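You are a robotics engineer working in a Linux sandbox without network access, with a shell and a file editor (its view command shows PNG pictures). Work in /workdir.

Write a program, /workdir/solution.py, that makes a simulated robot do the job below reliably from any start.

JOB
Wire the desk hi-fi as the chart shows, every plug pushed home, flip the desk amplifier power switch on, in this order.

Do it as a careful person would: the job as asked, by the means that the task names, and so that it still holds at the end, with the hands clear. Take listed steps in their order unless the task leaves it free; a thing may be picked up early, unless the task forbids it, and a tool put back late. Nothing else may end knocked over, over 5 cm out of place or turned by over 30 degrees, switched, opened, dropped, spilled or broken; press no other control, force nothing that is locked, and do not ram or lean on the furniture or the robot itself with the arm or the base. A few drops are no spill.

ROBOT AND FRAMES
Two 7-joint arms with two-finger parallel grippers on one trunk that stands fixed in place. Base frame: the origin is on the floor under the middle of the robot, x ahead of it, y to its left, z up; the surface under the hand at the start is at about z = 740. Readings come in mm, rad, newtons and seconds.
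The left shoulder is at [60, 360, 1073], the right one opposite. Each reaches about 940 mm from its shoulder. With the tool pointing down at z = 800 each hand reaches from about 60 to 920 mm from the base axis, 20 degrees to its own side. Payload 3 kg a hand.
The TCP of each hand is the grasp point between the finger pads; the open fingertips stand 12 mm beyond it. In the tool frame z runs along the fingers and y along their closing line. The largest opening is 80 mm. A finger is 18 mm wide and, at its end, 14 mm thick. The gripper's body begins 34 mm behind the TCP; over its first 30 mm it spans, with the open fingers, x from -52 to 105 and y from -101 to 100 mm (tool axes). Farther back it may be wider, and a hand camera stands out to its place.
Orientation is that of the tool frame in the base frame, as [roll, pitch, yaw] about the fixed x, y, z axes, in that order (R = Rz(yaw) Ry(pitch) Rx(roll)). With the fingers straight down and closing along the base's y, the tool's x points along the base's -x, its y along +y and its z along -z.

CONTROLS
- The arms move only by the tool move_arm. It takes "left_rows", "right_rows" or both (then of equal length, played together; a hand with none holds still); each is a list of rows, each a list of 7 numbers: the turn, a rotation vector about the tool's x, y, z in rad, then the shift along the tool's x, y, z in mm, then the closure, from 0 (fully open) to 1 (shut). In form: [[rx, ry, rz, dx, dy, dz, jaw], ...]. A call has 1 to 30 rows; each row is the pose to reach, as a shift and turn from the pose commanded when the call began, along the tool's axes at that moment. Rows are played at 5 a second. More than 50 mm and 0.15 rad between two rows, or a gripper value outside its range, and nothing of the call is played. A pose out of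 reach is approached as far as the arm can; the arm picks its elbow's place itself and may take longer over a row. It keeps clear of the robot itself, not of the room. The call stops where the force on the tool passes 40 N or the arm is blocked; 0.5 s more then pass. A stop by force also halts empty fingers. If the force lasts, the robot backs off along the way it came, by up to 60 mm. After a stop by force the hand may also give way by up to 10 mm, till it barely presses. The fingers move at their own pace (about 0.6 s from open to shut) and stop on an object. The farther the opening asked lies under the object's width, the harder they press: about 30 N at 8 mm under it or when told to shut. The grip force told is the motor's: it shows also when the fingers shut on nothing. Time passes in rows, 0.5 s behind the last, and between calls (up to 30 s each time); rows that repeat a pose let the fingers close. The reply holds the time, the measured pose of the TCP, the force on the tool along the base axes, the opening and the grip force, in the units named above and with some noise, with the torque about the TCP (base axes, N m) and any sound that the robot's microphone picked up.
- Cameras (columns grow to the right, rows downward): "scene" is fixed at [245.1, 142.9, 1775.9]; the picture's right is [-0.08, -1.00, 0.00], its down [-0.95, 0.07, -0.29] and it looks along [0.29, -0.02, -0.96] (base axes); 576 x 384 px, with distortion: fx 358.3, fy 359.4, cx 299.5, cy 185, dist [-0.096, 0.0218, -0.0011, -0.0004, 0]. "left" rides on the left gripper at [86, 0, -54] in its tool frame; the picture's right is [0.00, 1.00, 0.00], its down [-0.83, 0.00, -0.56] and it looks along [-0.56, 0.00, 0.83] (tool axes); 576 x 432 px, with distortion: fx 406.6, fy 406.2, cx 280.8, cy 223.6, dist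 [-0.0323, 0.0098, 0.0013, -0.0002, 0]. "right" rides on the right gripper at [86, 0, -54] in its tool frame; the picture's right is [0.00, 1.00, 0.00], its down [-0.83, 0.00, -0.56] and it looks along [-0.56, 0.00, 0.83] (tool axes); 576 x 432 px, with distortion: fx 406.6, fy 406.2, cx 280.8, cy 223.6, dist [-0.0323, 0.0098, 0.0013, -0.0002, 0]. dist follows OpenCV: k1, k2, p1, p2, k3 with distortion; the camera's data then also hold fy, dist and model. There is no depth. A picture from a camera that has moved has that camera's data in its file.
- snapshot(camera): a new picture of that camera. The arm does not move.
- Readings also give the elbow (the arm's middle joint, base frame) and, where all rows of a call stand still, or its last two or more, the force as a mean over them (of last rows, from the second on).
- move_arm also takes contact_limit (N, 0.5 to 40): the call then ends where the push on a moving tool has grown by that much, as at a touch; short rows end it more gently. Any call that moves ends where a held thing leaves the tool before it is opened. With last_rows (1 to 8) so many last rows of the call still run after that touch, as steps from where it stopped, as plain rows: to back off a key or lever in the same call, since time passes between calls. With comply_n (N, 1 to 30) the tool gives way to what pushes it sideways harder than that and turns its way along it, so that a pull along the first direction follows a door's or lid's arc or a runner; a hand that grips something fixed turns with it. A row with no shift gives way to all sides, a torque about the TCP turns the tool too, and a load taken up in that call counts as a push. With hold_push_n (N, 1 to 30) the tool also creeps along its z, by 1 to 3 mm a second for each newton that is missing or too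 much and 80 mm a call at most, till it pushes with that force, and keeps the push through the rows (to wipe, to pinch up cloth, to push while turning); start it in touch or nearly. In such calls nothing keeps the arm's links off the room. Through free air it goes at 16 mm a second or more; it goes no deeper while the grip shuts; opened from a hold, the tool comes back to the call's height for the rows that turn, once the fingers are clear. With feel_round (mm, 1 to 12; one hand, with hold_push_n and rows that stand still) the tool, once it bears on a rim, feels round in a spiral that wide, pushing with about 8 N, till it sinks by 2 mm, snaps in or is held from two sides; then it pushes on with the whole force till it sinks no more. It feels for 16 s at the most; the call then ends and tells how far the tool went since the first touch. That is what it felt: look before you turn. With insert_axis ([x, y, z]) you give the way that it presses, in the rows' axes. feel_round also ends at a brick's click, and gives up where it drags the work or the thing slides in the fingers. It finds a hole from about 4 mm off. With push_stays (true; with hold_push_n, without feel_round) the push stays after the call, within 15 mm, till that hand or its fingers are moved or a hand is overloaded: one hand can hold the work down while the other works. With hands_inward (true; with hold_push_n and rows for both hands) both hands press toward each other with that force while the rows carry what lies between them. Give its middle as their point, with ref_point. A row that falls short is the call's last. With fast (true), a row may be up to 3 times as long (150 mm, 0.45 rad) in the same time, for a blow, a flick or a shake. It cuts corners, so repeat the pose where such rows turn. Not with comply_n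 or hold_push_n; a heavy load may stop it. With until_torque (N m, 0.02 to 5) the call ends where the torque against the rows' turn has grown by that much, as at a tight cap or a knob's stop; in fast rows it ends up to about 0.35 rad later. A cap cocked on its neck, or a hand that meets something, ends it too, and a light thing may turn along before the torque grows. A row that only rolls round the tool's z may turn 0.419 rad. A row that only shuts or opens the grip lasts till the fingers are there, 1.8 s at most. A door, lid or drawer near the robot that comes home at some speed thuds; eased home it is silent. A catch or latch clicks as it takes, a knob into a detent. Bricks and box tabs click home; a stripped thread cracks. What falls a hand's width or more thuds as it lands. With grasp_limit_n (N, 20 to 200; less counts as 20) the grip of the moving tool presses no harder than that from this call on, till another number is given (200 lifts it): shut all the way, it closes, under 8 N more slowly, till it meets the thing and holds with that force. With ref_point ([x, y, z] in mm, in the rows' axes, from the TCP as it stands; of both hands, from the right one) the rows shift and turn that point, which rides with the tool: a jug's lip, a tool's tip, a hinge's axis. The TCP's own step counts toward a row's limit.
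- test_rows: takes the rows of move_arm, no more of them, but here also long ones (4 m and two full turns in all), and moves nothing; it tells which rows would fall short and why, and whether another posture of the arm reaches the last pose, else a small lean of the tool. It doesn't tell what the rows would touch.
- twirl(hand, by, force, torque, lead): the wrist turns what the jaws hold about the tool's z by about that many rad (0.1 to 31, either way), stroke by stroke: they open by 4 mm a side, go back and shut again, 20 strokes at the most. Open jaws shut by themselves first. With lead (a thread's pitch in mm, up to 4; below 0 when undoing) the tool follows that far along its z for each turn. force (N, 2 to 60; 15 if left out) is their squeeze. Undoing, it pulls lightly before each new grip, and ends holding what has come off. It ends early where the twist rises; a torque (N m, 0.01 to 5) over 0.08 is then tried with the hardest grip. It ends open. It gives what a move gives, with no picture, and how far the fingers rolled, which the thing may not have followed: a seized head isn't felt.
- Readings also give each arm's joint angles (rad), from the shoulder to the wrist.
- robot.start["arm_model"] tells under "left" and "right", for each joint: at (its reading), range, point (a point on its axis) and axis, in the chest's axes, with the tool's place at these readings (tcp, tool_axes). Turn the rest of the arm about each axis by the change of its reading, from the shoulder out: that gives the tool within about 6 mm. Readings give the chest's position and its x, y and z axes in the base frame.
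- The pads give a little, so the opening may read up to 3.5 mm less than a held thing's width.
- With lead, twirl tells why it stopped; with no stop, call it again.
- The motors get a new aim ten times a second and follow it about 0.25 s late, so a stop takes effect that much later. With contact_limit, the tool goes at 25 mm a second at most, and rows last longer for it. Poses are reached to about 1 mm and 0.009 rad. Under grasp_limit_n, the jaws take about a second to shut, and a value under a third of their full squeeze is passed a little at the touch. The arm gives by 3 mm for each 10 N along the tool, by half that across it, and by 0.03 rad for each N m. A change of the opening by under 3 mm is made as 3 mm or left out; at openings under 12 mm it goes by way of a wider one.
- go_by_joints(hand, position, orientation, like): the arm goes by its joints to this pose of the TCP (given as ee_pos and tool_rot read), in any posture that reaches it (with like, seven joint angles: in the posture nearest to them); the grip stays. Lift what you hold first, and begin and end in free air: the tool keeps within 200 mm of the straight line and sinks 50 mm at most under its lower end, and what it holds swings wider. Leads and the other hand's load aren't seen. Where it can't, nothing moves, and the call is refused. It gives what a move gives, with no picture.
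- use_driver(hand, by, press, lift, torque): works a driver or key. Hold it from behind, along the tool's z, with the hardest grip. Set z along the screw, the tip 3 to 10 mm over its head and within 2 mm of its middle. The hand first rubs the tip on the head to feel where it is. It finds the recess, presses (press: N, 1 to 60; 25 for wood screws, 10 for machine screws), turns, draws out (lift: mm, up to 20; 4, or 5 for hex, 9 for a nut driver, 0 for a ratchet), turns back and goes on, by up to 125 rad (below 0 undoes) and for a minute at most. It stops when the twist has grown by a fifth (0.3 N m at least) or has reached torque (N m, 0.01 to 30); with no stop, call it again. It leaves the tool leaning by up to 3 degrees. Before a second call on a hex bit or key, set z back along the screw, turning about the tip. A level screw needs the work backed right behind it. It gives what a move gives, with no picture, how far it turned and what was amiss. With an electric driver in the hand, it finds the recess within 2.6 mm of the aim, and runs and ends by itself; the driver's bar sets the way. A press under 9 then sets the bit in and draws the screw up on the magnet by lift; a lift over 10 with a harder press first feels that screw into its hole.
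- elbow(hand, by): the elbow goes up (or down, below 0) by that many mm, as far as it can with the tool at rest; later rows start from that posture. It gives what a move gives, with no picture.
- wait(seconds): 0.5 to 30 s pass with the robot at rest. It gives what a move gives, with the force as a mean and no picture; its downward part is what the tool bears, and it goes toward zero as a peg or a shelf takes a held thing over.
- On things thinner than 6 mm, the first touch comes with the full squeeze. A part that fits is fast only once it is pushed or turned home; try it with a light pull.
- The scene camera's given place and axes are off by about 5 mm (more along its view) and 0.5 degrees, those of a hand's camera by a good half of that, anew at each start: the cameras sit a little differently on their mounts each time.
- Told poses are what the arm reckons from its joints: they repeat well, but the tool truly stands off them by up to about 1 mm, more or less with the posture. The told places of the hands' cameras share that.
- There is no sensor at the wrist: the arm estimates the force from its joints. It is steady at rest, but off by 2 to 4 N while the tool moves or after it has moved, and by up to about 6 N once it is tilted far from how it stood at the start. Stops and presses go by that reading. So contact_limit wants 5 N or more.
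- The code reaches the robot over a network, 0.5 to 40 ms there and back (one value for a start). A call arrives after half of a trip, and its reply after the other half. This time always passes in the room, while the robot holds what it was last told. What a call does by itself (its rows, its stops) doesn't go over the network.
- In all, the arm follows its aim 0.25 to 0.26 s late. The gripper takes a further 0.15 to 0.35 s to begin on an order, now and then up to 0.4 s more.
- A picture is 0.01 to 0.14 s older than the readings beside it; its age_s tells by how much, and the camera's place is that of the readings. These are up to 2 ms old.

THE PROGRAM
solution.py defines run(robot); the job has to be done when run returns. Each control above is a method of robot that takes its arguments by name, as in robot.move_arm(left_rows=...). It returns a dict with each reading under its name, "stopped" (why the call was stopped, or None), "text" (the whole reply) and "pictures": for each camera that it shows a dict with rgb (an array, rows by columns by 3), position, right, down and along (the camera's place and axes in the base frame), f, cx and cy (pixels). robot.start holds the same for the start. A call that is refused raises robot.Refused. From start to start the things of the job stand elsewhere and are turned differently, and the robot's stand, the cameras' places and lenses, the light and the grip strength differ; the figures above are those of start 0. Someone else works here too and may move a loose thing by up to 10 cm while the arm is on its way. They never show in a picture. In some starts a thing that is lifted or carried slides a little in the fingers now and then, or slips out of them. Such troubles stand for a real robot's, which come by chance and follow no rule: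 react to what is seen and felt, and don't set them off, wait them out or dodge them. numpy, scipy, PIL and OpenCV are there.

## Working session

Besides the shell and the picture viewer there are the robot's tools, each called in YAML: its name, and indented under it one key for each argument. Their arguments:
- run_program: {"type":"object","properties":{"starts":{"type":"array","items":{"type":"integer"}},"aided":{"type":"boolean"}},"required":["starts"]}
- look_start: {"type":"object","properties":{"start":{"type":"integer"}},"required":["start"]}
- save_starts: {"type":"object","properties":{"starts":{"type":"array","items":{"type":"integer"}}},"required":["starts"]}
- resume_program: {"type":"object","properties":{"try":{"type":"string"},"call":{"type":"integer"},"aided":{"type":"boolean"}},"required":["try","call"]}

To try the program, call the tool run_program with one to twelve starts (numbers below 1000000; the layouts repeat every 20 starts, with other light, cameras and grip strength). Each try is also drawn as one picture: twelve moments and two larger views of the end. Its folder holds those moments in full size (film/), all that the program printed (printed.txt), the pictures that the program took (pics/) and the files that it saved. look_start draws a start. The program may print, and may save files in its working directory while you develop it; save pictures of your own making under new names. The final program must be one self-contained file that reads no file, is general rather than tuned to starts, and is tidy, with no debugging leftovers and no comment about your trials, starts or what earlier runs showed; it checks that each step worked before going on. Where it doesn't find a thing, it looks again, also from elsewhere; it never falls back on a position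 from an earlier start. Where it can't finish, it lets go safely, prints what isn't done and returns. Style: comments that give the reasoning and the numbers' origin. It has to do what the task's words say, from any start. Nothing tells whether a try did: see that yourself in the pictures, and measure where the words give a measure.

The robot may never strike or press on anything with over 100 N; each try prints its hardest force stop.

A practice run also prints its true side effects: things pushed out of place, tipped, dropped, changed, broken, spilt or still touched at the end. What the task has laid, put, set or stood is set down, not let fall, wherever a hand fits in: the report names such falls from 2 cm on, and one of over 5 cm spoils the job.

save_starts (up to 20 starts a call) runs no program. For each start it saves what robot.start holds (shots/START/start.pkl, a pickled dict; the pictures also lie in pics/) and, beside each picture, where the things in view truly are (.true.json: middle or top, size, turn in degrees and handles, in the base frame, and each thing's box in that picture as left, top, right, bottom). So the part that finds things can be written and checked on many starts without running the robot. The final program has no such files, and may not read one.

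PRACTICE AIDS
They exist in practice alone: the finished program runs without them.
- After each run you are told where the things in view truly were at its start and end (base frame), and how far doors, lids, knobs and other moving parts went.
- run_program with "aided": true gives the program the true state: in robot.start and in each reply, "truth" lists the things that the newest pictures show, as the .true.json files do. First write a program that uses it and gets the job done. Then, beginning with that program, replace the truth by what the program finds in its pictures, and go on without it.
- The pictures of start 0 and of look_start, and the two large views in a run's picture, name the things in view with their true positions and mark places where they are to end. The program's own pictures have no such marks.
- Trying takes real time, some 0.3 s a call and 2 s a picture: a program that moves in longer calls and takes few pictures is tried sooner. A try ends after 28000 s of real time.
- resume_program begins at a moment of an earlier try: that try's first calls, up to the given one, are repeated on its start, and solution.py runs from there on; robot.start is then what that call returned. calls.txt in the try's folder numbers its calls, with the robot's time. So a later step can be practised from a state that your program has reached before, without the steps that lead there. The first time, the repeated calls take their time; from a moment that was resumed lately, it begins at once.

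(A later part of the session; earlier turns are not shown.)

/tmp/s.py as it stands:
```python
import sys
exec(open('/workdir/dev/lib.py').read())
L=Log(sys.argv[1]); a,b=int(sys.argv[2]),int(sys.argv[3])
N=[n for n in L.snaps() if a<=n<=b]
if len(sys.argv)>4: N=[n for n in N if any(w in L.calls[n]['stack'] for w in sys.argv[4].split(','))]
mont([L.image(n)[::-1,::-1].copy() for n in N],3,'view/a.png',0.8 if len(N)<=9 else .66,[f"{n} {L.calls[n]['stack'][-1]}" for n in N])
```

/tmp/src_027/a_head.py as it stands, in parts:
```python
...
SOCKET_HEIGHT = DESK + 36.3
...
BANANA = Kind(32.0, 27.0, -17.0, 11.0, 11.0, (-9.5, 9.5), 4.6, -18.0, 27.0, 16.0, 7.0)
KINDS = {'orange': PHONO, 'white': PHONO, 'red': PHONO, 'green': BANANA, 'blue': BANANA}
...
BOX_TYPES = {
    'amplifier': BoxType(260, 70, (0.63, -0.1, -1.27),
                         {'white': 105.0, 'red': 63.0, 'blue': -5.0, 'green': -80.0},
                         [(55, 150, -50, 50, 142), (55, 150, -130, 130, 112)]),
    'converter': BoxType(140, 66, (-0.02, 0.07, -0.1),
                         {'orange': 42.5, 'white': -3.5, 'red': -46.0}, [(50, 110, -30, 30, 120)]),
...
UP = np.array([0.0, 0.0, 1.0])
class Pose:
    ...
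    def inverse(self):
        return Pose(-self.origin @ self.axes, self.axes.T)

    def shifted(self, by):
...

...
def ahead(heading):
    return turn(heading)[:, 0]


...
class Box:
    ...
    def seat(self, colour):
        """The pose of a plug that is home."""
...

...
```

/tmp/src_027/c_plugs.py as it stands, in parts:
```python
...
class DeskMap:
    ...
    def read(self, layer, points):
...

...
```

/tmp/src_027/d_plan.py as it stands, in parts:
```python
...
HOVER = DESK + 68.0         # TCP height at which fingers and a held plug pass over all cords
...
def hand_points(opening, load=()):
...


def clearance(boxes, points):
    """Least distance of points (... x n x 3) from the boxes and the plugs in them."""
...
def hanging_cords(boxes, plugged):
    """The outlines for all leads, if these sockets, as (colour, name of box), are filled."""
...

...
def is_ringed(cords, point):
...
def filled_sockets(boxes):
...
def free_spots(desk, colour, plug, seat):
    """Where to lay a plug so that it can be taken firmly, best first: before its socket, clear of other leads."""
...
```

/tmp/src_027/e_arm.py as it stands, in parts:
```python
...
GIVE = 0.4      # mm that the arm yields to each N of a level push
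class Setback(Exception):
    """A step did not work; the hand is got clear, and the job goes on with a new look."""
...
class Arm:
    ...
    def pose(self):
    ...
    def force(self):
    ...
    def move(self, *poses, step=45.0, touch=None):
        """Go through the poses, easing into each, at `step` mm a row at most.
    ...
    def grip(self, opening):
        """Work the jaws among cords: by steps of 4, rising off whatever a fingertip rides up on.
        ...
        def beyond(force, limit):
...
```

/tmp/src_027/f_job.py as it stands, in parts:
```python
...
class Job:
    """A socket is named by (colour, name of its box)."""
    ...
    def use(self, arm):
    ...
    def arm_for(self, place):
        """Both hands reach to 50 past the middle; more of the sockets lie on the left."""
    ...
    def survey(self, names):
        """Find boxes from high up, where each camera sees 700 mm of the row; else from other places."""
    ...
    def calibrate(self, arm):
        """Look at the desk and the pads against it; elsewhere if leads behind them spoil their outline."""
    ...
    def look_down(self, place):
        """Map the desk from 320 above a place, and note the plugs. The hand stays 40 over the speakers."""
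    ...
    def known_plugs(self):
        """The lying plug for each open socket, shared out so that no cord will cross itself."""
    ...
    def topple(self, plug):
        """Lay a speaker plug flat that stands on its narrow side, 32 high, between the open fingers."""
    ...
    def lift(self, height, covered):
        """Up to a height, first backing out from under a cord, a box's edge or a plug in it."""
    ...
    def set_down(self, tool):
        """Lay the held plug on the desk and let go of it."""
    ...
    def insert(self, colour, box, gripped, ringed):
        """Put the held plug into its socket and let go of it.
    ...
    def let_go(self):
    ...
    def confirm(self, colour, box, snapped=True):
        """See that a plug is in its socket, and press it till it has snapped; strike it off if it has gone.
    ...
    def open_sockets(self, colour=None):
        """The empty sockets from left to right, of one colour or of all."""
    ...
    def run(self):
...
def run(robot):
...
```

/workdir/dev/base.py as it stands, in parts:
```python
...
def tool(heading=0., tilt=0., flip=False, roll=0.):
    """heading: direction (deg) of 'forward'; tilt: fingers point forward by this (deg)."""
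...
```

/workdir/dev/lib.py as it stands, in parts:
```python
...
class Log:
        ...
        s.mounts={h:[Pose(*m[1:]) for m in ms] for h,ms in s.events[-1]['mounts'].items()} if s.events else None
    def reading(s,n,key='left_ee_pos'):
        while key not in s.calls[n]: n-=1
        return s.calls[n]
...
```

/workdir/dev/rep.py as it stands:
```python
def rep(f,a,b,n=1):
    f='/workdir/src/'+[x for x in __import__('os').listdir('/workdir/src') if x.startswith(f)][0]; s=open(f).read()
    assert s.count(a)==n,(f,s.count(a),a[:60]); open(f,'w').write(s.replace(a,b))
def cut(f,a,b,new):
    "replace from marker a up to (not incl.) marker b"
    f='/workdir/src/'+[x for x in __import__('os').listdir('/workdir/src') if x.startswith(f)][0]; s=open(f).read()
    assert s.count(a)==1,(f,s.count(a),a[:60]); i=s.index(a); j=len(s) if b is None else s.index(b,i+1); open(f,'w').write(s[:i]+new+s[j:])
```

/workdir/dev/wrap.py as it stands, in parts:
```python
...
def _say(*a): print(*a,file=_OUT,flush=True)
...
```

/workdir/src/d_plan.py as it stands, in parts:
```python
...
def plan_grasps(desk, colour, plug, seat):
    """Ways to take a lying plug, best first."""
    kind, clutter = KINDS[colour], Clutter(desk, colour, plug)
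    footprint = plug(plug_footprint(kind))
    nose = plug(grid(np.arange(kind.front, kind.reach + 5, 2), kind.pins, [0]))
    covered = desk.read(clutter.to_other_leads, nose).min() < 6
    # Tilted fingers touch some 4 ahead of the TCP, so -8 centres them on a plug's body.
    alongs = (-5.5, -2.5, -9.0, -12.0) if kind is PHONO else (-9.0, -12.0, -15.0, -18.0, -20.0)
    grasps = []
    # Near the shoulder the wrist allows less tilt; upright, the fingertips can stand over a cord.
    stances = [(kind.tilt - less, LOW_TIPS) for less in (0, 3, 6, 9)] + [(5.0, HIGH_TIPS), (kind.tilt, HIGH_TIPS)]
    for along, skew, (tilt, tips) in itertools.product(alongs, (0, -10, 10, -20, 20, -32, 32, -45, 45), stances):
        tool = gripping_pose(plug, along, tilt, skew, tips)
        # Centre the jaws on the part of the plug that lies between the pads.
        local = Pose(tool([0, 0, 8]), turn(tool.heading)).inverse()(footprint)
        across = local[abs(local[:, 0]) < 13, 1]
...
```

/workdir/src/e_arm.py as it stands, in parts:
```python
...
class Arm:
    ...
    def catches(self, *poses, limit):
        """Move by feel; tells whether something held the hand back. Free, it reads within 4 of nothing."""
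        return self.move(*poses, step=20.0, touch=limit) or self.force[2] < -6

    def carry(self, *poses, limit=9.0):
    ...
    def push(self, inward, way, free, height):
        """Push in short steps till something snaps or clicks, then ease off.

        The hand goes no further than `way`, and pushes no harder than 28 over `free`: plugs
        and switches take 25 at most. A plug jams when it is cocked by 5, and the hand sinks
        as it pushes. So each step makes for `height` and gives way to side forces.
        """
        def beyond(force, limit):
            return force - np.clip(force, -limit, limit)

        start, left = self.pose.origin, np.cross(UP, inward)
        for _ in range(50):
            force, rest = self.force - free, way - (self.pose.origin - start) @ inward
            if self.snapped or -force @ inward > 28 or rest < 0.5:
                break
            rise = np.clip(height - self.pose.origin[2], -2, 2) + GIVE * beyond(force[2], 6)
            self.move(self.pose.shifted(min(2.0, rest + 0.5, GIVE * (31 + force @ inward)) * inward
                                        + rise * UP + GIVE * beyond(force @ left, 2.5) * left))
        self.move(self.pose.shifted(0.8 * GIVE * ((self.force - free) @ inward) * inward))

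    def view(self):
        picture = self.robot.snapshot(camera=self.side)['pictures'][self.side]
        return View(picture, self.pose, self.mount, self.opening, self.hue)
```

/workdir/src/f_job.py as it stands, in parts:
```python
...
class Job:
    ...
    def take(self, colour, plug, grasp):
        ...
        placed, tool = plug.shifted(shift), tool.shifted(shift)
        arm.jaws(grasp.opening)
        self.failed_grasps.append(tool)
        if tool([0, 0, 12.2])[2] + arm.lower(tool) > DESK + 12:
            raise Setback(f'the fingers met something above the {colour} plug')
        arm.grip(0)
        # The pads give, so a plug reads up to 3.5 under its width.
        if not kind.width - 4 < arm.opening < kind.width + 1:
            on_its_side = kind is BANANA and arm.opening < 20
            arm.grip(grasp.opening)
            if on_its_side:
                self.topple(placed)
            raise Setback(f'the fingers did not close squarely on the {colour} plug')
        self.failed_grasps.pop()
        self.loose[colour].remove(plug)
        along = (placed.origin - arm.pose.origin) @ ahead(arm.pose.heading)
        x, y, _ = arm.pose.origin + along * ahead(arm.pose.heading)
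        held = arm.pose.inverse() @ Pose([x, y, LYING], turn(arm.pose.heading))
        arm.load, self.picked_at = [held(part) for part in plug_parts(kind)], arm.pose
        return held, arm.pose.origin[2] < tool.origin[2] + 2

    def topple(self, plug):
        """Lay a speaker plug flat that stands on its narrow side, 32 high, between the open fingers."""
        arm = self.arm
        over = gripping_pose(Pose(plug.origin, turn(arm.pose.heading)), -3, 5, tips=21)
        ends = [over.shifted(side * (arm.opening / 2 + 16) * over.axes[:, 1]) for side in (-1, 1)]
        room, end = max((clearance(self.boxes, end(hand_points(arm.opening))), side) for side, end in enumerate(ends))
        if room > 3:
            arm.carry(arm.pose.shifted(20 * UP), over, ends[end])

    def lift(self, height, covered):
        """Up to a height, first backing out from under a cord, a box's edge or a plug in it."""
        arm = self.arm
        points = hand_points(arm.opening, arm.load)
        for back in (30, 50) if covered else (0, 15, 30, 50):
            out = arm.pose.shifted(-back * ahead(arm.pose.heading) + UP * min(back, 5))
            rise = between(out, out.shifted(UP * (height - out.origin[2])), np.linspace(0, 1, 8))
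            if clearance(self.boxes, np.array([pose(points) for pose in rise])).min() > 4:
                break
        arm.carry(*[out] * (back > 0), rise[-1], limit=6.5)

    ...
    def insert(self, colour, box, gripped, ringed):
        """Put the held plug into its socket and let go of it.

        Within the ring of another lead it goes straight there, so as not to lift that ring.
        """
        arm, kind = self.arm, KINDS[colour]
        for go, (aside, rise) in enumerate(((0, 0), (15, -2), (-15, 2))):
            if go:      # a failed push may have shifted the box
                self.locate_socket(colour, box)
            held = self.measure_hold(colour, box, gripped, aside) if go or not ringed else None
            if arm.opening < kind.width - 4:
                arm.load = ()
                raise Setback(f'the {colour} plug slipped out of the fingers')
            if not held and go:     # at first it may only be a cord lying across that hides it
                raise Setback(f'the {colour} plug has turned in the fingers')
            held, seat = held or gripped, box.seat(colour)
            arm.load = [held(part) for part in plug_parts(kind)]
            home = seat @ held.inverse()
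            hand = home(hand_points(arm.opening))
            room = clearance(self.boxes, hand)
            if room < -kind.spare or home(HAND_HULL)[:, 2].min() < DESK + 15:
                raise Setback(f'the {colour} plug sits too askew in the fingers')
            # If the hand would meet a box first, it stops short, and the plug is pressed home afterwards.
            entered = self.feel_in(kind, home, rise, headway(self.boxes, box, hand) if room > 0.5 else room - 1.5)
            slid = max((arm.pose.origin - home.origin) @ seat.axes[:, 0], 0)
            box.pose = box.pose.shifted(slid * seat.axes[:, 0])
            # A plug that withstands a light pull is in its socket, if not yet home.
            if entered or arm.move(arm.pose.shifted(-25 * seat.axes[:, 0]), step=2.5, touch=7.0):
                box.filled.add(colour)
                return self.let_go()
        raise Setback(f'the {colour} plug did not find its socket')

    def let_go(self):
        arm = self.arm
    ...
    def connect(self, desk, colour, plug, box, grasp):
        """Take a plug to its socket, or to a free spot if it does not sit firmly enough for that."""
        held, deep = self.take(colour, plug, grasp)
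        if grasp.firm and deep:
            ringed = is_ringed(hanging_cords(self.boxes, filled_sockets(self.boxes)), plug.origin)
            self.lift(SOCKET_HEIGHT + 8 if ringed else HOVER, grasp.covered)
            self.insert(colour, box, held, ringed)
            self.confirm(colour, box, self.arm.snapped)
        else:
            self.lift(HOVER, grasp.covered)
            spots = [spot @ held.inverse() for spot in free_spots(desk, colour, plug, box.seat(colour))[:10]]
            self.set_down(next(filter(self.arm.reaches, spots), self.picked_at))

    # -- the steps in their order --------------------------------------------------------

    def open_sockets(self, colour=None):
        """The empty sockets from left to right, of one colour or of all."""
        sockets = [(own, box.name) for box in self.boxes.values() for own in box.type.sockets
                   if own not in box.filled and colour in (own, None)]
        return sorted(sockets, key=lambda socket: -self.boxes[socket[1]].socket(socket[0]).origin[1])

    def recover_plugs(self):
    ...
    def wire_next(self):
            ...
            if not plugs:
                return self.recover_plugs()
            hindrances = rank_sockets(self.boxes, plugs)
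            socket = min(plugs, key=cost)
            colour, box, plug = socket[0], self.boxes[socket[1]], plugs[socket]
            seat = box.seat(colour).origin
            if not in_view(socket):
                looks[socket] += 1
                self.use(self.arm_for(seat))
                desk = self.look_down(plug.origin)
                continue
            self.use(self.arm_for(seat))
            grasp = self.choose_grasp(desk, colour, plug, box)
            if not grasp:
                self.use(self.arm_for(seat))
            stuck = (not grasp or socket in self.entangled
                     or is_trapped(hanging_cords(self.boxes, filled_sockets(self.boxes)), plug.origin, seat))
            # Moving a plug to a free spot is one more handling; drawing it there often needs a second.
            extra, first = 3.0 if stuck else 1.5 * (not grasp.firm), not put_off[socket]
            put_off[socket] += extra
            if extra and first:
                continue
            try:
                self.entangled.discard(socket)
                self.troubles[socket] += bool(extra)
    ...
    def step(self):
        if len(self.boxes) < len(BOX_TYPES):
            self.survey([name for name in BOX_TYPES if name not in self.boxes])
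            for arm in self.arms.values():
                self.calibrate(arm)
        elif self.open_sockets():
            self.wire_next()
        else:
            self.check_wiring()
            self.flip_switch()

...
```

```bash
cd /workdir; cat > /tmp/p10.py <<'EOF'
exec(open('/workdir/dev/rep.py').read())
rep('d',"(-9.0, -12.0, -15.0, -18.0, -20.0)","(-9.0, -12.0, -15.0, -18.0)")
rep('e',"""        return self.move(*poses, step=20.0, touch=limit) or self.force[2] < -6
""","""        resting = float(np.clip(self.force[2], 0, 3))       # on the desk; that comes off as the hand rises
        return self.move(*poses, step=20.0, touch=limit + resting) or self.force[2] < -6
""")
rep('e',"""            self.move(self.pose.shifted(min(2.0, rest + 0.5, GIVE * (31 + force @ inward)) * inward
                                        + rise * UP + GIVE * beyond(force @ left, 2.5) * left))
""","""            try:
                self.move(self.pose.shifted(min(2.0, rest + 0.5, GIVE * (31 + force @ inward)) * inward
                                            + rise * UP + GIVE * beyond(force @ left, 2.5) * left))
            except Setback:
                if not self.snapped:        # the jolt of the snap itself can stop the arm
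                    raise
""")
rep('f',"""                self.use(self.arm_for(seat))
                desk = self.look_down(plug.origin)
                continue
""","""                self.use(self.arm_for(seat))
                for aside in (0, 55, -55):      # a cord that hangs over a plug hides it only from straight above
                    desk = self.look_down(plug.origin + [0, aside, 0])
                    if socket in self.known_plugs():
                        break
                else:
                    self.troubles[socket] += 1
                continue
""")
rep('f',"""        \"\"\"Put the held plug into its socket and let go of it.

""","""        \"\"\"Put the held plug into its socket and let go of it; False if it will not go in as it is held.

""")
rep('f',"""            if not held and go:     # at first it may only be a cord lying across that hides it
                raise Setback(f'the {colour} plug has turned in the fingers')
""","""            if not held and go:     # it has turned; at first it may only be a cord lying across that hides it
                break
""")
rep('f',"""                raise Setback(f'the {colour} plug sits too askew in the fingers')
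""","""                break
""")
rep('f',"""                return self.let_go()
        raise Setback(f'the {colour} plug did not find its socket')
""","""                self.let_go()
                return True
        return False
""")
cut('f',"        if grasp.firm and deep:\n","    # -- the steps in their order","""        firm = grasp.firm and deep
        ringed = firm and is_ringed(hanging_cords(self.boxes, filled_sockets(self.boxes)), plug.origin)
        self.lift(SOCKET_HEIGHT + 8 if ringed else HOVER, grasp.covered)
        if firm and self.insert(colour, box, held, ringed):
            return self.confirm(colour, box, self.arm.snapped)
        spots = [spot @ held.inverse() for spot in free_spots(desk, colour, plug, box.seat(colour))[:10]]
        self.set_down(next(filter(self.arm.reaches, spots), self.picked_at))
        if firm:
            raise Setback(f'the {colour} plug would not go in as it was held')

""")
EOF
python3 /tmp/p10.py && python3 dev/resume.py 021_start20 461; /tmp/t.sh 025_start20 | head -c 2500; python3 /tmp/s.py 025_start20 0 45
```

```text
1767 lines

#9 CG blue P(474,446 h77) left speaker -> G(c21 (h77 p27) o48 F) | #12 take !! the fingers did not close squarely on the blue plug | #42 recover_plugs  -> None | #51 recover_plugs  -> None | #57 recover_plugs  -> None | #63 recover_plugs  -> None | #69 recover_plugs  -> None | #78 recover_plugs  -> None | #84 recover_plugs  -> None | #90 recover_plugs  -> None | #96 recover_plugs  -> None | #102 recover_plugs  -> None | #108 recover_plugs  -> None | #114 recover_plugs  -> None | #120 recover_plugs  -> None | #126 recover_plugs  -> None | #132 recover_plugs  -> None | #138 recover_plugs  -> None | #147 recover_plugs  -> None | #153 recover_plugs  -> None | #159 recover_plugs  -> None |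 #165 recover_plugs  -> None | #171 recover_plugs  -> None | #180 recover_plugs  -> None | #189 recover_plugs  -> None | #195 recover_plugs  -> None | #201 recover_plugs  -> None | #210 recover_plugs  -> None | #219 recover_plugs  -> None | #225 recover_plugs  -> None | #231 recover_plugs  -> None | 
```

View /workdir/view/a.png

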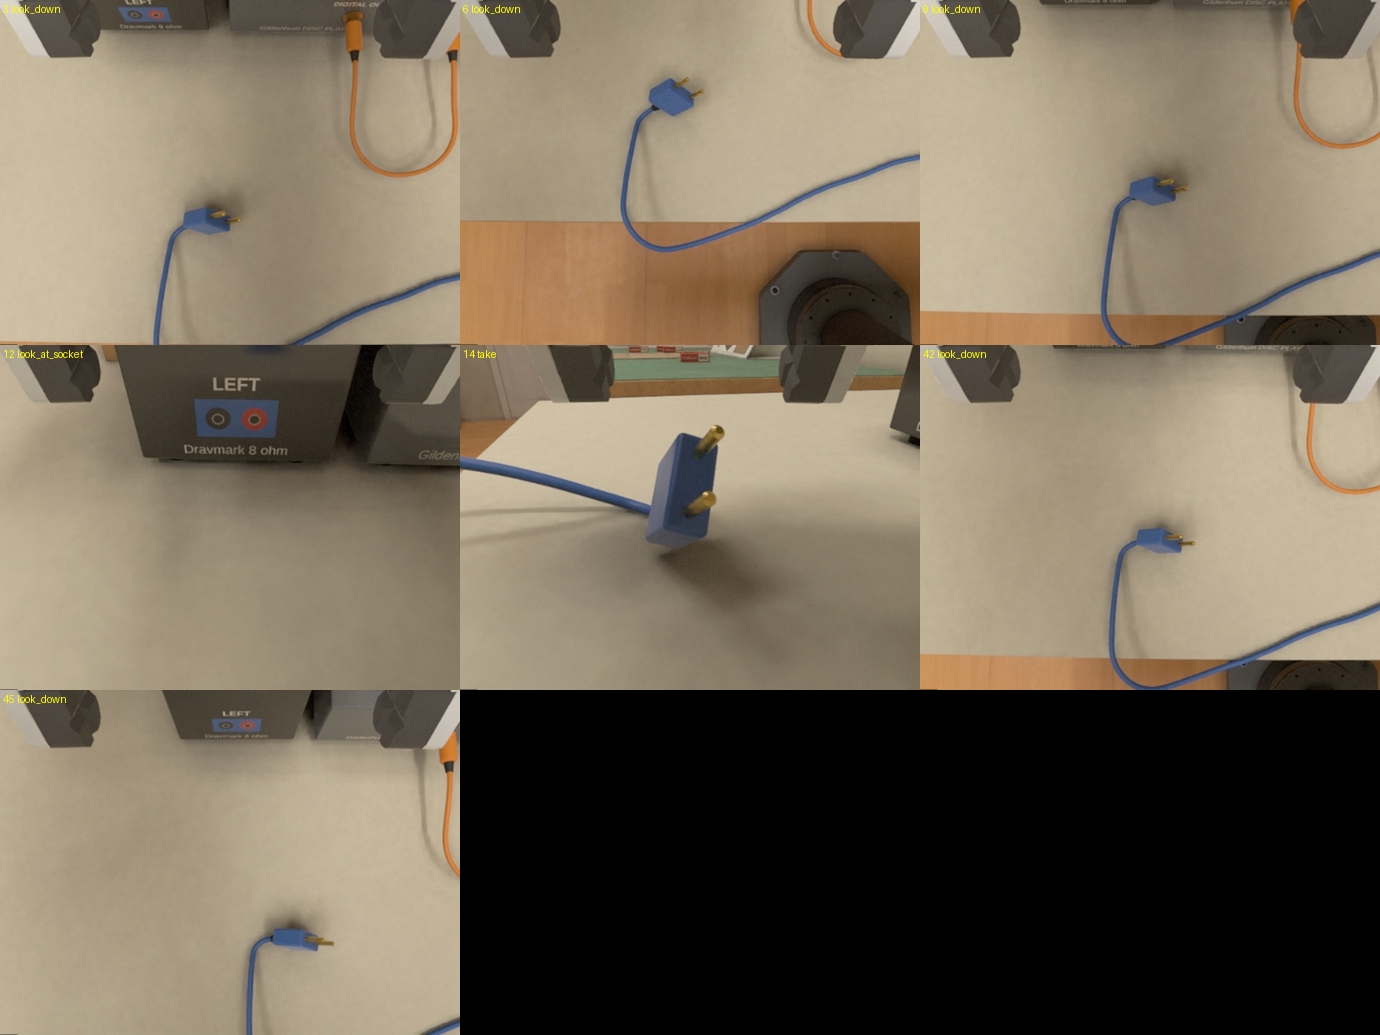

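```bash
cd /workdir; cat > /tmp/p11.py <<'EOF'
exec(open('/workdir/dev/rep.py').read())
rep('f',"""            on_its_side = kind is BANANA and arm.opening < 20
            arm.grip(grasp.opening)
            if on_its_side:
                self.topple(placed)
""","""            arm.grip(grasp.opening)
""")
cut('f',"    def topple(self, plug):","    def lift(self","")
EOF
python3 /tmp/p11.py; grep -l "does not show where" runs/*/printed.txt runs/*/trace.txt 2>/dev/null | head -20; grep -h "Setback" runs/01[0-9]*/printed.txt runs/02*/printed.txt | sed -E 's/(blue|red|white|orange|green)/C/g; s/row [0-9]+/row/; s/(left|right) hand/hand/' | cut -c1-100 | sort | uniq -c | sort -rn
```

```text
runs/011_start15/printed.txt
runs/011_start4/printed.txt
runs/021_start20/printed.txt
runs/021_start27/printed.txt
runs/011_start15/trace.txt
runs/011_start4/trace.txt
runs/021_start20/trace.txt
runs/021_start27/trace.txt
     23 Setback: no plug can be got at
     14 Setback: the lead has caught on something
      9 Setback: the hand fell short of its aim
      8 Setback: the C plug does not show where it was
      7 Setback: stopped in row (hand): the held thing left the tool; the commanded pose is now the measuC o
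      6 Setback: the fingers did not close squarely on the C plug
      6 Setback: the C plug is not in the amplifier
      5 Setback: the C plug is not in the converter
      4 Setback: the fingers missed the C cord
      4 Setback: the C plug sits too askew in the fingers
      4 Setback: the C plug is not in the player
      3 Setback: the C socket of the amplifier does not show
      3 Setback: the C plug has turned in the fingers
      2 Setback: stopped in row (hand): the force on the tool passed its limit at 59 N (the readings are fro
      2 Setback: stopped in row (hand): the force on the tool passed its limit at 44 N (the readings are fro
      2 Setback: stopped in row (hand): the force on the tool passed its limit at 40 N (the readings are fro
      1 Setback: the fingers met something above the C plug
      1 Setback: the C socket of the converter does not show
      1 Setback: the C plug is not in the left speaker
      1 Setback: the C plug does not go home in the player
      1 Setback: the C plug does not go home in the converter
      1 Setback: stopped in row (hand): the force on the tool passed its limit at 66 N (the readings are fro
      1 Setback: stopped in row (hand): the force on the tool passed its limit at 57 N (the readings are fro
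      1 Setback: stopped in row (hand): the force on the tool passed its limit at 50 N (the readings are fro
      1 Setback: stopped in row (hand): the force on the tool passed its limit at 46 N (the readings are fro
      1 Setback: stopped in row (hand): the force on the tool passed its limit at 126 N (the readings are fr
      1 Setback: stopped in row (hand): the force on the tool passed its limit at 117 N (the readings are fr
      1 Setback: no C plug is to be seen
      1 <run_path>.Setback: the hand fell short of its aim
      1     raise Setback(f'the {self.side} hand fell short of its aim')
```

```bash
cd /workdir; cat > /tmp/x.py <<'EOF'
exec(open('/workdir/dev/lib.py').read())
import os
for r in sorted(glob.glob('runs/01[045]_*')+glob.glob('runs/02[17]_*')):
    if not os.path.exists(r+'/log.pkl'): continue
    try: L=Log(r[5:])
    except Exception as e: continue
    last={}; out=[]
    touched={}
    for e in L.events:
        if e['event'] in('take','drag'):
            c=[a for a in e['args'] if isinstance(a,str) and a in KINDS]
            if c: touched.setdefault(c[0],e['n'])
    first_take=min([e['n'] for e in L.calls if 'take' in e['stack'] or 'drag' in e['stack']] or [1e9])
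    for e in L.calls:
        for t in e.get('truth',[]):
            n=t['name']
            if 'plug' in n or 'centre' not in t: continue
            p=np.array(t['centre'])
            if n in last and np.linalg.norm(p-last[n][1])>30:
                c=n.split()[0]
                if 'lead' not in n or e['n']<touched.get(c,1e9)-12: out.append(f"{n} #{last[n][0]}-{e['n']} {np.round(p-last[n][1])}")
            last[n]=(e['n'],p)
    if out: print(r[5:],out)
EOF
python3 /tmp/x.py
```

```text
014_start6 ['blue speaker lead #162-163 [  -8.  139. -274.]', 'blue speaker lead #163-164 [  4.  38. -34.]', 'blue speaker lead #164-165 [-133.  154. -371.]']
014_start7 ['orange digital lead #159-160 [ 17. -25.  -2.]', 'orange digital lead #256-257 [ 22. -29.   1.]']
015_start8 ['desk disc player #393-444 [-138.   47.   16.]']
021_start36 ['desk converter #405-406 [-25. -17.  26.]', 'desk converter #408-409 [-114.  -26.   -2.]', 'desk converter #413-414 [-121.   69.   -5.]', 'desk amplifier #413-414 [-116.   98.   11.]', 'desk amplifier #415-416 [-31.   3. -19.]', 'desk amplifier power switch #142-417 [-162.  102.    0.]']
```

```bash
cd /workdir; cat > /tmp/p12.py <<'EOF'
exec(open('/workdir/dev/rep.py').read())
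rep('f',"""        if len(self.boxes) < len(BOX_TYPES):
            self.survey([name for name in BOX_TYPES if name not in self.boxes])
            for arm in self.arms.values():
                self.calibrate(arm)
        elif self.open_sockets():
""","""        if len(self.boxes) < len(BOX_TYPES):
            self.survey([name for name in BOX_TYPES if name not in self.boxes])
        for arm in self.arms.values():
            if arm.hue is None:
                self.calibrate(arm)
        if self.open_sockets():
""")
EOF
python3 /tmp/p12.py; cat > dev/m_fault.py <<'EOF'
import random as _rd
def MAIN(job):
    rng=_rd.Random(int(job.robot.start['left_ee_pos'][0]*10))
    take0,check0=Job.take,Job.check_empty
    done=Counter()
    def take(self,colour,plug,grasp):
        if done['p']<4 and rng.random()<0.4:
            done['p']+=1
            d=rng.choice([6,10,15,25,50,90])*ahead(rng.uniform(0,360))
            new=plug.shifted(d); tool=grasp.tool.shifted(d)
            if clearance(self.boxes,tool(hand_points(grasp.opening)))>3:
                _say('FAULT plug',colour,d.round()); l=self.loose[colour]; l[l.index(plug)]=new
                plug,grasp=new,grasp._replace(tool=tool)
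        return take0(self,colour,plug,grasp)
    def check(self,colour,box):
        if done['b']<2 and rng.random()<0.25:
            done['b']+=1
            d=rng.choice([20,40,70,100])*ahead(rng.uniform(90,270)); box.pose=box.pose.shifted(d); _say('FAULT box',box.name,d.round())
        return check0(self,colour,box)
    Job.take,Job.check_empty=take,check
    job.run()
EOF
python3 dev/build.py dev/m_fault.py
```

```text
1756 lines
```

run_program:
  starts: [40,41,43,44,45,47,48,57]
  aided: true

```text
start 40: the program ran to its end; ended at 840 s after 513 calls; force stops 0; side effects: none; picture: runs/028_start40/film.png
truly, at the start (base frame, mm): orange digital lead middle [509.0, 333.0, 743.0]; orange phono plug middle [567.0, 409.0, 747.0], turned -69.0 degrees; orange phono plug middle [603.0, 316.0, 747.0], turned -69.0 degrees; white signal lead middle [495.0, 145.0, 743.0]; white phono plug middle [535.0, 230.0, 747.0], turned -53.0 degrees; white phono plug middle [589.0, 158.0, 747.0], turned -53.0 degrees; red signal lead middle [493.0, -67.0, 743.0]; red phono plug middle [536.0, 17.0, 747.0], turned -55.0 degrees; red phono plug middle [587.0, -57.0, 747.0], turned -55.0 degrees; blue speaker lead middle [329.0, 194.0, 684.0]; blue banana plug middle [471.0, 465.0, 747.0], turned -89.0 degrees; blue banana plug middle [436.0, -98.0, 747.0], turned -97.0 degrees; green speaker lead middle [435.0, -172.0, 743.0]; green banana plug middle [544.0, -120.0, 747.0], turned -100.0 degrees; green banana plug middle [523.0, -238.0, 747.0], turned -100.0 degrees; desk amplifier power switch middle [673.0, -125.0, 820.0], turned to -0.0 degrees (shut 0.0, open 36.0)
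truly, at the end (base frame, mm): orange digital lead middle [553.0, 267.0, 765.0]; orange phono plug middle [634.0, 312.0, 776.0], turned -91.0 degrees; orange phono plug middle [633.0, 222.0, 775.0], turned -90.0 degrees; white signal lead middle [553.0, 122.0, 763.0]; white phono plug middle [634.0, 176.0, 775.0], turned -90.0 degrees; white phono plug middle [633.0, 65.0, 776.0], turned -90.0 degrees; red signal lead middle [553.0, 80.0, 765.0]; red phono plug middle [634.0, 134.0, 776.0], turned -90.0 degrees; red phono plug middle [632.0, 23.0, 775.0], turned -90.0 degrees; blue speaker lead middle [470.0, 228.0, 750.0]; blue banana plug middle [637.0, 495.0, 776.0], turned -90.0 degrees; blue banana plug middle [638.0, -45.0, 776.0], turned -90.0 degrees; green speaker lead middle [539.0, -199.0, 764.0]; green banana plug middle [638.0, -120.0, 776.0], turned -90.0 degrees; green banana plug middle [632.0, -266.0, 776.0], turned -91.0 degrees; desk amplifier power switch middle [679.0, -125.0, 820.0], turned to 36.0 degrees (shut 0.0, open 36.0)
truly, parts that move: desk amplifier power switch turns from 0 (shut) to 36 (open) degrees: -0 at the start, -0 to 36 on the way, 36 at the end
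Setback: the white socket of the amplifier did not show empty
Setback: the red socket of the amplifier did not show empty
Setback: the blue plug does not show where it was
Setback: the green plug does not show where it was
Wired and switched on.
calls 513 robot time 840.4 real 963

start 41: the program ran to its end; ended at 846 s after 551 calls; force stops 0; side effects: none; picture: runs/028_start41/film.png
truly, at the start (base frame, mm): orange digital lead middle [432.0, 354.0, 743.0]; orange phono plug middle [486.0, 433.0, 747.0], turned -66.0 degrees; orange phono plug middle [527.0, 342.0, 747.0], turned -66.0 degrees; white signal lead middle [352.0, 282.0, 743.0]; white phono plug middle [446.0, 283.0, 747.0], turned -118.0 degrees; white phono plug middle [403.0, 204.0, 747.0], turned -118.0 degrees; red signal lead middle [433.0, 95.0, 743.0]; red phono plug middle [500.0, 161.0, 747.0], turned -74.0 degrees; red phono plug middle [525.0, 74.0, 747.0], turned -74.0 degrees; blue speaker lead middle [319.0, 279.0, 701.0]; blue banana plug middle [469.0, 551.0, 747.0], turned -84.0 degrees; blue banana plug middle [443.0, -13.0, 747.0], turned -101.0 degrees; green speaker lead middle [351.0, -170.0, 743.0]; green banana plug middle [436.0, -92.0, 747.0], turned -79.0 degrees; green banana plug middle [459.0, -210.0, 747.0], turned -79.0 degrees; desk amplifier power switch middle [603.0, -76.0, 820.0], turned to -0.0 degrees (shut 0.0, open 36.0)
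truly, at the end (base frame, mm): orange digital lead middle [502.0, 316.0, 767.0]; orange phono plug middle [584.0, 360.0, 776.0], turned -90.0 degrees; orange phono plug middle [583.0, 274.0, 776.0], turned -89.0 degrees; white signal lead middle [502.0, 178.0, 764.0]; white phono plug middle [584.0, 229.0, 775.0], turned -91.0 degrees; white phono plug middle [581.0, 117.0, 776.0], turned -96.0 degrees; red signal lead middle [499.0, 135.0, 765.0]; red phono plug middle [583.0, 186.0, 775.0], turned -90.0 degrees; red phono plug middle [577.0, 75.0, 775.0], turned -96.0 degrees; blue speaker lead middle [405.0, 275.0, 750.0]; blue banana plug middle [572.0, 553.0, 776.0], turned -86.0 degrees; blue banana plug middle [575.0, 7.0, 776.0], turned -96.0 degrees; green speaker lead middle [476.0, -141.0, 763.0]; green banana plug middle [568.0, -67.0, 776.0], turned -96.0 degrees; green banana plug middle [573.0, -215.0, 776.0], turned -86.0 degrees; desk amplifier power switch middle [609.0, -77.0, 820.0], turned to 36.0 degrees (shut 0.0, open 36.0)
truly, parts that move: desk amplifier power switch turns from 0 (shut) to 36 (open) degrees: -0 at the start, -0 to 36 on the way, 36 at the end
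Setback: the orange socket of the player did not show empty
Setback: the green plug does not show where it was
Setback: stopped in row 7 (right hand): the arm was blocked; the commanded pose is now the measured one
Setback: stopped in row 2 (right hand): the arm was blocked (forearm on something outside); the commanded pose is now the measured one
Setback: stopped in row 3 (right hand): the arm was blocked (forearm on something outside); the commanded pose is now the measured one
Setback: stopped in row 2 (right hand): the arm was blocked; the commanded pose is now the measured one
Setback: stopped in row 3 (right hand): the arm was blocked; the commanded pose is now the measured one
Setback: stopped in row 2 (right hand): the arm was blocked; the commanded pose is now the measured one
Setback: stopped in row 4 (right hand): the arm was blocked; the commanded pose is now the measured one
Setback: the green plug does not show where it was
Wired and switched on.
calls 551 robot time 846.0 real 930

start 43: the program ran to its end; ended at 734 s after 441 calls; force stops 0; side effects: none; picture: runs/028_start43/film.png
truly, at the start (base frame, mm): orange digital lead middle [500.0, 200.0, 743.0]; orange phono plug middle [585.0, 242.0, 747.0], turned -95.0 degrees; orange phono plug middle [576.0, 143.0, 747.0], turned -95.0 degrees; white signal lead middle [455.0, -66.0, 745.0]; white phono plug middle [524.0, -6.0, 747.0], turned -79.0 degrees; white phono plug middle [548.0, -92.0, 747.0], turned -79.0 degrees; red signal lead middle [440.0, -66.0, 743.0]; red phono plug middle [534.0, -55.0, 747.0], turned -110.0 degrees; red phono plug middle [499.0, -138.0, 747.0], turned -112.0 degrees; blue speaker lead middle [434.0, 85.0, 744.0]; blue banana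 plug middle [575.0, 374.0, 747.0], turned -88.0 degrees; blue banana plug middle [594.0, -191.0, 747.0], turned -89.0 degrees; green speaker lead middle [393.0, -333.0, 743.0]; green banana plug middle [485.0, -264.0, 747.0], turned -85.0 degrees; green banana plug middle [496.0, -383.0, 747.0], turned -85.0 degrees; desk amplifier power switch middle [666.0, -273.0, 820.0], turned to -0.0 degrees (shut 0.0, open 36.0)
truly, at the end (base frame, mm): orange digital lead middle [550.0, 111.0, 768.0]; orange phono plug middle [631.0, 155.0, 776.0], turned -87.0 degrees; orange phono plug middle [633.0, 71.0, 776.0], turned -89.0 degrees; white signal lead middle [550.0, -26.0, 764.0]; white phono plug middle [633.0, 25.0, 775.0], turned -89.0 degrees; white phono plug middle [628.0, -83.0, 775.0], turned -91.0 degrees; red signal lead middle [550.0, -70.0, 762.0]; red phono plug middle [634.0, -17.0, 775.0], turned -89.0 degrees; red phono plug middle [627.0, -125.0, 775.0], turned -91.0 degrees; blue speaker lead middle [463.0, 83.0, 750.0]; blue banana plug middle [625.0, 352.0, 776.0], turned -90.0 degrees; blue banana plug middle [632.0, -193.0, 776.0], turned -91.0 degrees; green speaker lead middle [529.0, -336.0, 762.0]; green banana plug middle [631.0, -268.0, 776.0], turned -91.0 degrees; green banana plug middle [618.0, -412.0, 776.0], turned -91.0 degrees; desk amplifier power switch middle [672.0, -273.0, 820.0], turned to 36.0 degrees (shut 0.0, open 36.0)
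truly, parts that move: desk amplifier power switch turns from 0 (shut) to 36 (open) degrees: -0 at the start, -0 to 36 on the way, 36 at the end
Setback: the red plug does not show where it was
Setback: the green plug does not show where it was
Setback: the orange plug does not show where it was
Wired and switched on.
calls 441 robot time 734.3 real 877

start 44: the program ran to its end; ended at 723 s after 462 calls; force stops 0; side effects: none; picture: runs/028_start44/film.png
truly, at the start (base frame, mm): orange digital lead middle [409.0, 218.0, 743.0]; orange phono plug middle [480.0, 282.0, 747.0], turned -79.0 degrees; orange phono plug middle [499.0, 184.0, 747.0], turned -79.0 degrees; white signal lead middle [387.0, 70.0, 743.0]; white phono plug middle [449.0, 140.0, 747.0], turned -70.0 degrees; white phono plug middle [480.0, 56.0, 747.0], turned -70.0 degrees; red signal lead middle [398.0, -136.0, 743.0]; red phono plug middle [447.0, -56.0, 747.0], turned -60.0 degrees; red phono plug middle [492.0, -134.0, 747.0], turned -60.0 degrees; blue speaker lead middle [343.0, 65.0, 743.0]; blue banana plug middle [501.0, -211.0, 747.0], turned -88.0 degrees; green speaker lead middle [395.0, -324.0, 743.0]; green banana plug middle [500.0, -276.0, 747.0], turned -97.0 degrees; green banana plug middle [486.0, -395.0, 747.0], turned -97.0 degrees; desk amplifier power switch middle [623.0, -225.0, 820.0], turned to -0.0 degrees (shut 0.0, open 36.0); desk disc player middle [674.0, 245.0, 774.0], turned -90.0 degrees
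truly, at the end (base frame, mm): orange digital lead middle [502.0, 165.0, 765.0]; orange phono plug middle [582.0, 210.0, 776.0], turned -90.0 degrees; orange phono plug middle [584.0, 122.0, 775.0], turned -89.0 degrees; white signal lead middle [503.0, 20.0, 762.0]; white phono plug middle [583.0, 76.0, 775.0], turned -90.0 degrees; white phono plug middle [583.0, -35.0, 775.0], turned -91.0 degrees; red signal lead middle [503.0, -21.0, 764.0]; red phono plug middle [584.0, 34.0, 776.0], turned -90.0 degrees; red phono plug middle [583.0, -77.0, 776.0], turned -90.0 degrees; blue speaker lead middle [423.0, 111.0, 750.0]; blue banana plug middle [579.0, 399.0, 776.0], turned -91.0 degrees; blue banana plug middle [587.0, -145.0, 776.0], turned -90.0 degrees; green speaker lead middle [480.0, -279.0, 763.0]; green banana plug middle [587.0, -220.0, 776.0], turned -91.0 degrees; green banana plug middle [565.0, -348.0, 776.0], turned -89.0 degrees; desk amplifier power switch middle [629.0, -225.0, 820.0], turned to 36.0 degrees (shut 0.0, open 36.0)
truly, parts that move: desk amplifier power switch turns from 0 (shut) to 36 (open) degrees: -0 at the start, -0 to 36 on the way, 36 at the end
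Setback: the red plug does not show where it was
Setback: the green plug does not show where it was
Setback: the red plug does not show where it was
Wired and switched on.
calls 462 robot time 722.5 real 818

start 45: the program ran to its end; ended at 725 s after 470 calls; force stops 0; side effects: none; picture: runs/028_start45/film.png
truly, at the start (base frame, mm): orange digital lead middle [390.0, 345.0, 743.0]; orange phono plug middle [484.0, 365.0, 747.0], turned -108.0 degrees; orange phono plug middle [453.0, 278.0, 747.0], turned -103.0 degrees; white signal lead middle [482.0, 219.0, 743.0]; white phono plug middle [558.0, 275.0, 747.0], turned -82.0 degrees; white phono plug middle [570.0, 186.0, 747.0], turned -82.0 degrees; red signal lead middle [481.0, 42.0, 743.0]; red phono plug middle [575.0, 46.0, 747.0], turned -116.0 degrees; red phono plug middle [536.0, -35.0, 747.0], turned -116.0 degrees; blue speaker lead middle [367.0, 179.0, 701.0]; blue banana plug middle [522.0, 448.0, 747.0], turned -84.0 degrees; blue banana plug middle [487.0, -115.0, 747.0], turned -102.0 degrees; green speaker lead middle [433.0, -241.0, 743.0]; green banana plug middle [525.0, -171.0, 747.0], turned -84.0 degrees; green banana plug middle [538.0, -290.0, 747.0], turned -84.0 degrees; desk amplifier power switch middle [657.0, -123.0, 820.0], turned to -0.0 degrees (shut 0.0, open 36.0)
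truly, at the end (base frame, mm): orange digital lead middle [546.0, 265.0, 766.0]; orange phono plug middle [625.0, 317.0, 776.0], turned -92.0 degrees; orange phono plug middle [628.0, 219.0, 776.0], turned -86.0 degrees; white signal lead middle [546.0, 120.0, 765.0]; white phono plug middle [630.0, 173.0, 776.0], turned -87.0 degrees; white phono plug middle [625.0, 68.0, 776.0], turned -92.0 degrees; red signal lead middle [547.0, 80.0, 763.0]; red phono plug middle [633.0, 132.0, 776.0], turned -88.0 degrees; red phono plug middle [622.0, 26.0, 775.0], turned -92.0 degrees; blue speaker lead middle [463.0, 226.0, 750.0]; blue banana plug middle [630.0, 504.0, 776.0], turned -92.0 degrees; blue banana plug middle [625.0, -42.0, 776.0], turned -92.0 degrees; green speaker lead middle [526.0, -183.0, 763.0]; green banana plug middle [621.0, -117.0, 776.0], turned -92.0 degrees; green banana plug middle [623.0, -258.0, 776.0], turned -96.0 degrees; desk amplifier power switch middle [664.0, -123.0, 820.0], turned to 36.0 degrees (shut 0.0, open 36.0)
truly, parts that move: desk amplifier power switch turns from 0 (shut) to 36 (open) degrees: -0 at the start, -0 to 36 on the way, 36 at the end
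Setback: the red socket of the converter did not show empty
Setback: the blue plug does not show where it was
Setback: the orange plug does not show where it was
Setback: the blue plug does not show where it was
Wired and switched on.
calls 470 robot time 725.0 real 844

start 47: the program ran to its end; ended at 1869 s after 1700 calls; force stops 0; side effects: none; picture: runs/028_start47/film.png
truly, at the start (base frame, mm): orange digital lead middle [416.0, 124.0, 743.0]; orange phono plug middle [490.0, 185.0, 747.0], turned -82.0 degrees; orange phono plug middle [504.0, 86.0, 747.0], turned -82.0 degrees; white signal lead middle [499.0, 156.0, 743.0]; white phono plug middle [589.0, 183.0, 747.0], turned -102.0 degrees; white phono plug middle [571.0, 95.0, 747.0], turned -101.0 degrees; red signal lead middle [488.0, -53.0, 743.0]; red phono plug middle [572.0, -11.0, 747.0], turned -92.0 degrees; red phono plug middle [568.0, -101.0, 747.0], turned -92.0 degrees; blue speaker lead middle [390.0, 111.0, 742.0]; blue banana plug middle [507.0, 407.0, 747.0], turned -84.0 degrees; blue banana plug middle [564.0, -155.0, 747.0], turned -84.0 degrees; green speaker lead middle [411.0, -264.0, 743.0]; green banana plug middle [512.0, -208.0, 747.0], turned -93.0 degrees; green banana plug middle [507.0, -328.0, 747.0], turned -92.0 degrees; desk amplifier power switch middle [673.0, -225.0, 820.0], turned to -0.0 degrees (shut 0.0, open 36.0)
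truly, at the end (base frame, mm): orange digital lead middle [533.0, 119.0, 743.0]; orange phono plug middle [618.0, 79.0, 747.0], turned -139.0 degrees; orange phono plug middle [575.0, 68.0, 747.0], turned -100.0 degrees; white signal lead middle [579.0, 42.0, 759.0]; white phono plug middle [642.0, 156.0, 747.0], turned -17.0 degrees; white phono plug middle [633.0, -35.0, 776.0], turned -91.0 degrees; red signal lead middle [527.0, -59.0, 757.0]; red phono plug middle [580.0, 0.0, 747.0], turned -81.0 degrees; red phono plug middle [632.0, -78.0, 776.0], turned -88.0 degrees; blue speaker lead middle [455.0, 117.0, 750.0]; blue banana plug middle [613.0, 392.0, 776.0], turned -85.0 degrees; blue banana plug middle [638.0, -145.0, 776.0], turned -90.0 degrees; green speaker lead middle [534.0, -286.0, 763.0]; green banana plug middle [637.0, -220.0, 776.0], turned -90.0 degrees; green banana plug middle [622.0, -363.0, 776.0], turned -94.0 degrees; desk amplifier power switch middle [673.0, -225.0, 820.0], turned to -0.0 degrees (shut 0.0, open 36.0)
truly, parts that move: desk amplifier power switch turns from 0 (shut) to 36 (open) degrees: -0 at the start, -0 to -0 on the way, -0 at the end
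Setback: the white plug does not show where it was
Setback: the blue socket of the left speaker did not show empty
Setback: the red plug does not show where it was
Not done: the orange plug is not in the player.
Not done: the orange plug is not in the converter.
Not done: the white plug is not in the converter.
Not done: the red plug is not in the converter.
Not done: the amplifier is not switched on.
calls 1700 robot time 1869.1 real 1745

start 48: the program ran to its end; ended at 717 s after 447 calls; force stops 0; side effects: none; picture: runs/028_start48/film.png
truly, at the start (base frame, mm): orange digital lead middle [445.0, 155.0, 743.0]; orange phono plug middle [514.0, 222.0, 747.0], turned -77.0 degrees; orange phono plug middle [536.0, 124.0, 747.0], turned -77.0 degrees; white signal lead middle [501.0, -15.0, 744.0]; white phono plug middle [595.0, -10.0, 747.0], turned -115.0 degrees; white phono plug middle [556.0, -92.0, 747.0], turned -116.0 degrees; red signal lead middle [539.0, -100.0, 743.0]; red phono plug middle [621.0, -55.0, 747.0], turned -90.0 degrees; red phono plug middle [622.0, -145.0, 747.0], turned -90.0 degrees; blue speaker lead middle [407.0, 46.0, 693.0]; blue banana plug middle [529.0, 333.0, 747.0], turned -80.0 degrees; blue banana plug middle [549.0, -230.0, 747.0], turned -97.0 degrees; green speaker lead middle [534.0, -317.0, 743.0]; green banana plug middle [628.0, -250.0, 747.0], turned -86.0 degrees; green banana plug middle [636.0, -370.0, 747.0], turned -86.0 degrees; desk amplifier power switch middle [699.0, -272.0, 820.0], turned to -0.0 degrees (shut 0.0, open 36.0)
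truly, at the end (base frame, mm): orange digital lead middle [602.0, 117.0, 768.0]; orange phono plug middle [683.0, 163.0, 777.0], turned -91.0 degrees; orange phono plug middle [684.0, 72.0, 776.0], turned -90.0 degrees; white signal lead middle [592.0, -23.0, 764.0]; white phono plug middle [684.0, 26.0, 776.0], turned -90.0 degrees; white phono plug middle [659.0, -82.0, 775.0], turned -91.0 degrees; red signal lead middle [591.0, -64.0, 764.0]; red phono plug middle [684.0, -16.0, 776.0], turned -90.0 degrees; red phono plug middle [658.0, -124.0, 775.0], turned -91.0 degrees; blue speaker lead middle [499.0, 78.0, 750.0]; blue banana plug middle [673.0, 352.0, 776.0], turned -82.0 degrees; blue banana plug middle [664.0, -192.0, 776.0], turned -90.0 degrees; green speaker lead middle [573.0, -334.0, 763.0]; green banana plug middle [663.0, -267.0, 776.0], turned -90.0 degrees; green banana plug middle [676.0, -395.0, 776.0], turned -89.0 degrees; desk amplifier power switch middle [705.0, -272.0, 820.0], turned to 36.0 degrees (shut 0.0, open 36.0)
truly, parts that move: desk amplifier power switch turns from 0 (shut) to 36 (open) degrees: -0 at the start, -0 to 36 on the way, 36 at the end
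Setback: the red plug does not show where it was
Setback: the green plug does not show where it was
Setback: the orange plug does not show where it was
Wired and switched on.
calls 447 robot time 717.0 real 823

start 57: the program ran to its end; ended at 832 s after 557 calls; force stops 0; side effects: none; picture: runs/028_start57/film.png
truly, at the start (base frame, mm): orange digital lead middle [454.0, 252.0, 743.0]; orange phono plug middle [522.0, 319.0, 747.0], turned -77.0 degrees; orange phono plug middle [545.0, 222.0, 747.0], turned -77.0 degrees; white signal lead middle [512.0, 105.0, 743.0]; white phono plug middle [578.0, 172.0, 747.0], turned -73.0 degrees; white phono plug middle [604.0, 85.0, 747.0], turned -73.0 degrees; red signal lead middle [486.0, 4.0, 743.0]; red phono plug middle [574.0, 38.0, 747.0], turned -98.0 degrees; red phono plug middle [562.0, -52.0, 747.0], turned -97.0 degrees; blue speaker lead middle [398.0, 94.0, 709.0]; blue banana plug middle [602.0, -148.0, 747.0], turned -82.0 degrees; green speaker lead middle [493.0, -282.0, 743.0]; green banana plug middle [602.0, -243.0, 747.0], turned -101.0 degrees; green banana plug middle [578.0, -361.0, 747.0], turned -101.0 degrees; desk amplifier power switch middle [723.0, -175.0, 820.0], turned to -0.0 degrees (shut 0.0, open 36.0); right desk speaker middle [748.0, -305.0, 835.0], turned -91.0 degrees
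truly, at the end (base frame, mm): orange digital lead middle [591.0, 207.0, 768.0]; orange phono plug middle [660.0, 259.0, 775.0], turned -88.0 degrees; orange phono plug middle [684.0, 173.0, 777.0], turned -88.0 degrees; white signal lead middle [605.0, 73.0, 757.0]; white phono plug middle [684.0, 127.0, 775.0], turned -90.0 degrees; white phono plug middle [682.0, 15.0, 776.0], turned -90.0 degrees; red signal lead middle [604.0, 31.0, 762.0]; red phono plug middle [684.0, 85.0, 775.0], turned -90.0 degrees; red phono plug middle [683.0, -27.0, 776.0], turned -90.0 degrees; blue speaker lead middle [532.0, 168.0, 750.0]; blue banana plug middle [673.0, 454.0, 776.0], turned -92.0 degrees; blue banana plug middle [688.0, -95.0, 776.0], turned -90.0 degrees; green speaker lead middle [578.0, -229.0, 763.0]; green banana plug middle [687.0, -170.0, 776.0], turned -90.0 degrees; green banana plug middle [662.0, -302.0, 776.0], turned -93.0 degrees; right desk speaker middle [748.0, -305.0, 835.0], turned -92.0 degrees
truly, parts that move: desk amplifier power switch turns from 0 (shut) to 36 (open) degrees: -0 at the start, -0 to 36 on the way, 36 at the end
Setback: the blue socket of the left speaker did not show empty
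Setback: the blue socket of the left speaker did not show empty
Setback: the orange plug does not show where it was
Setback: the blue plug does not show where it was
Setback: it found no way there; nothing moved
Setback: the orange plug does not show where it was
Wired and switched on.
calls 556 robot time 832.4 real 988
```

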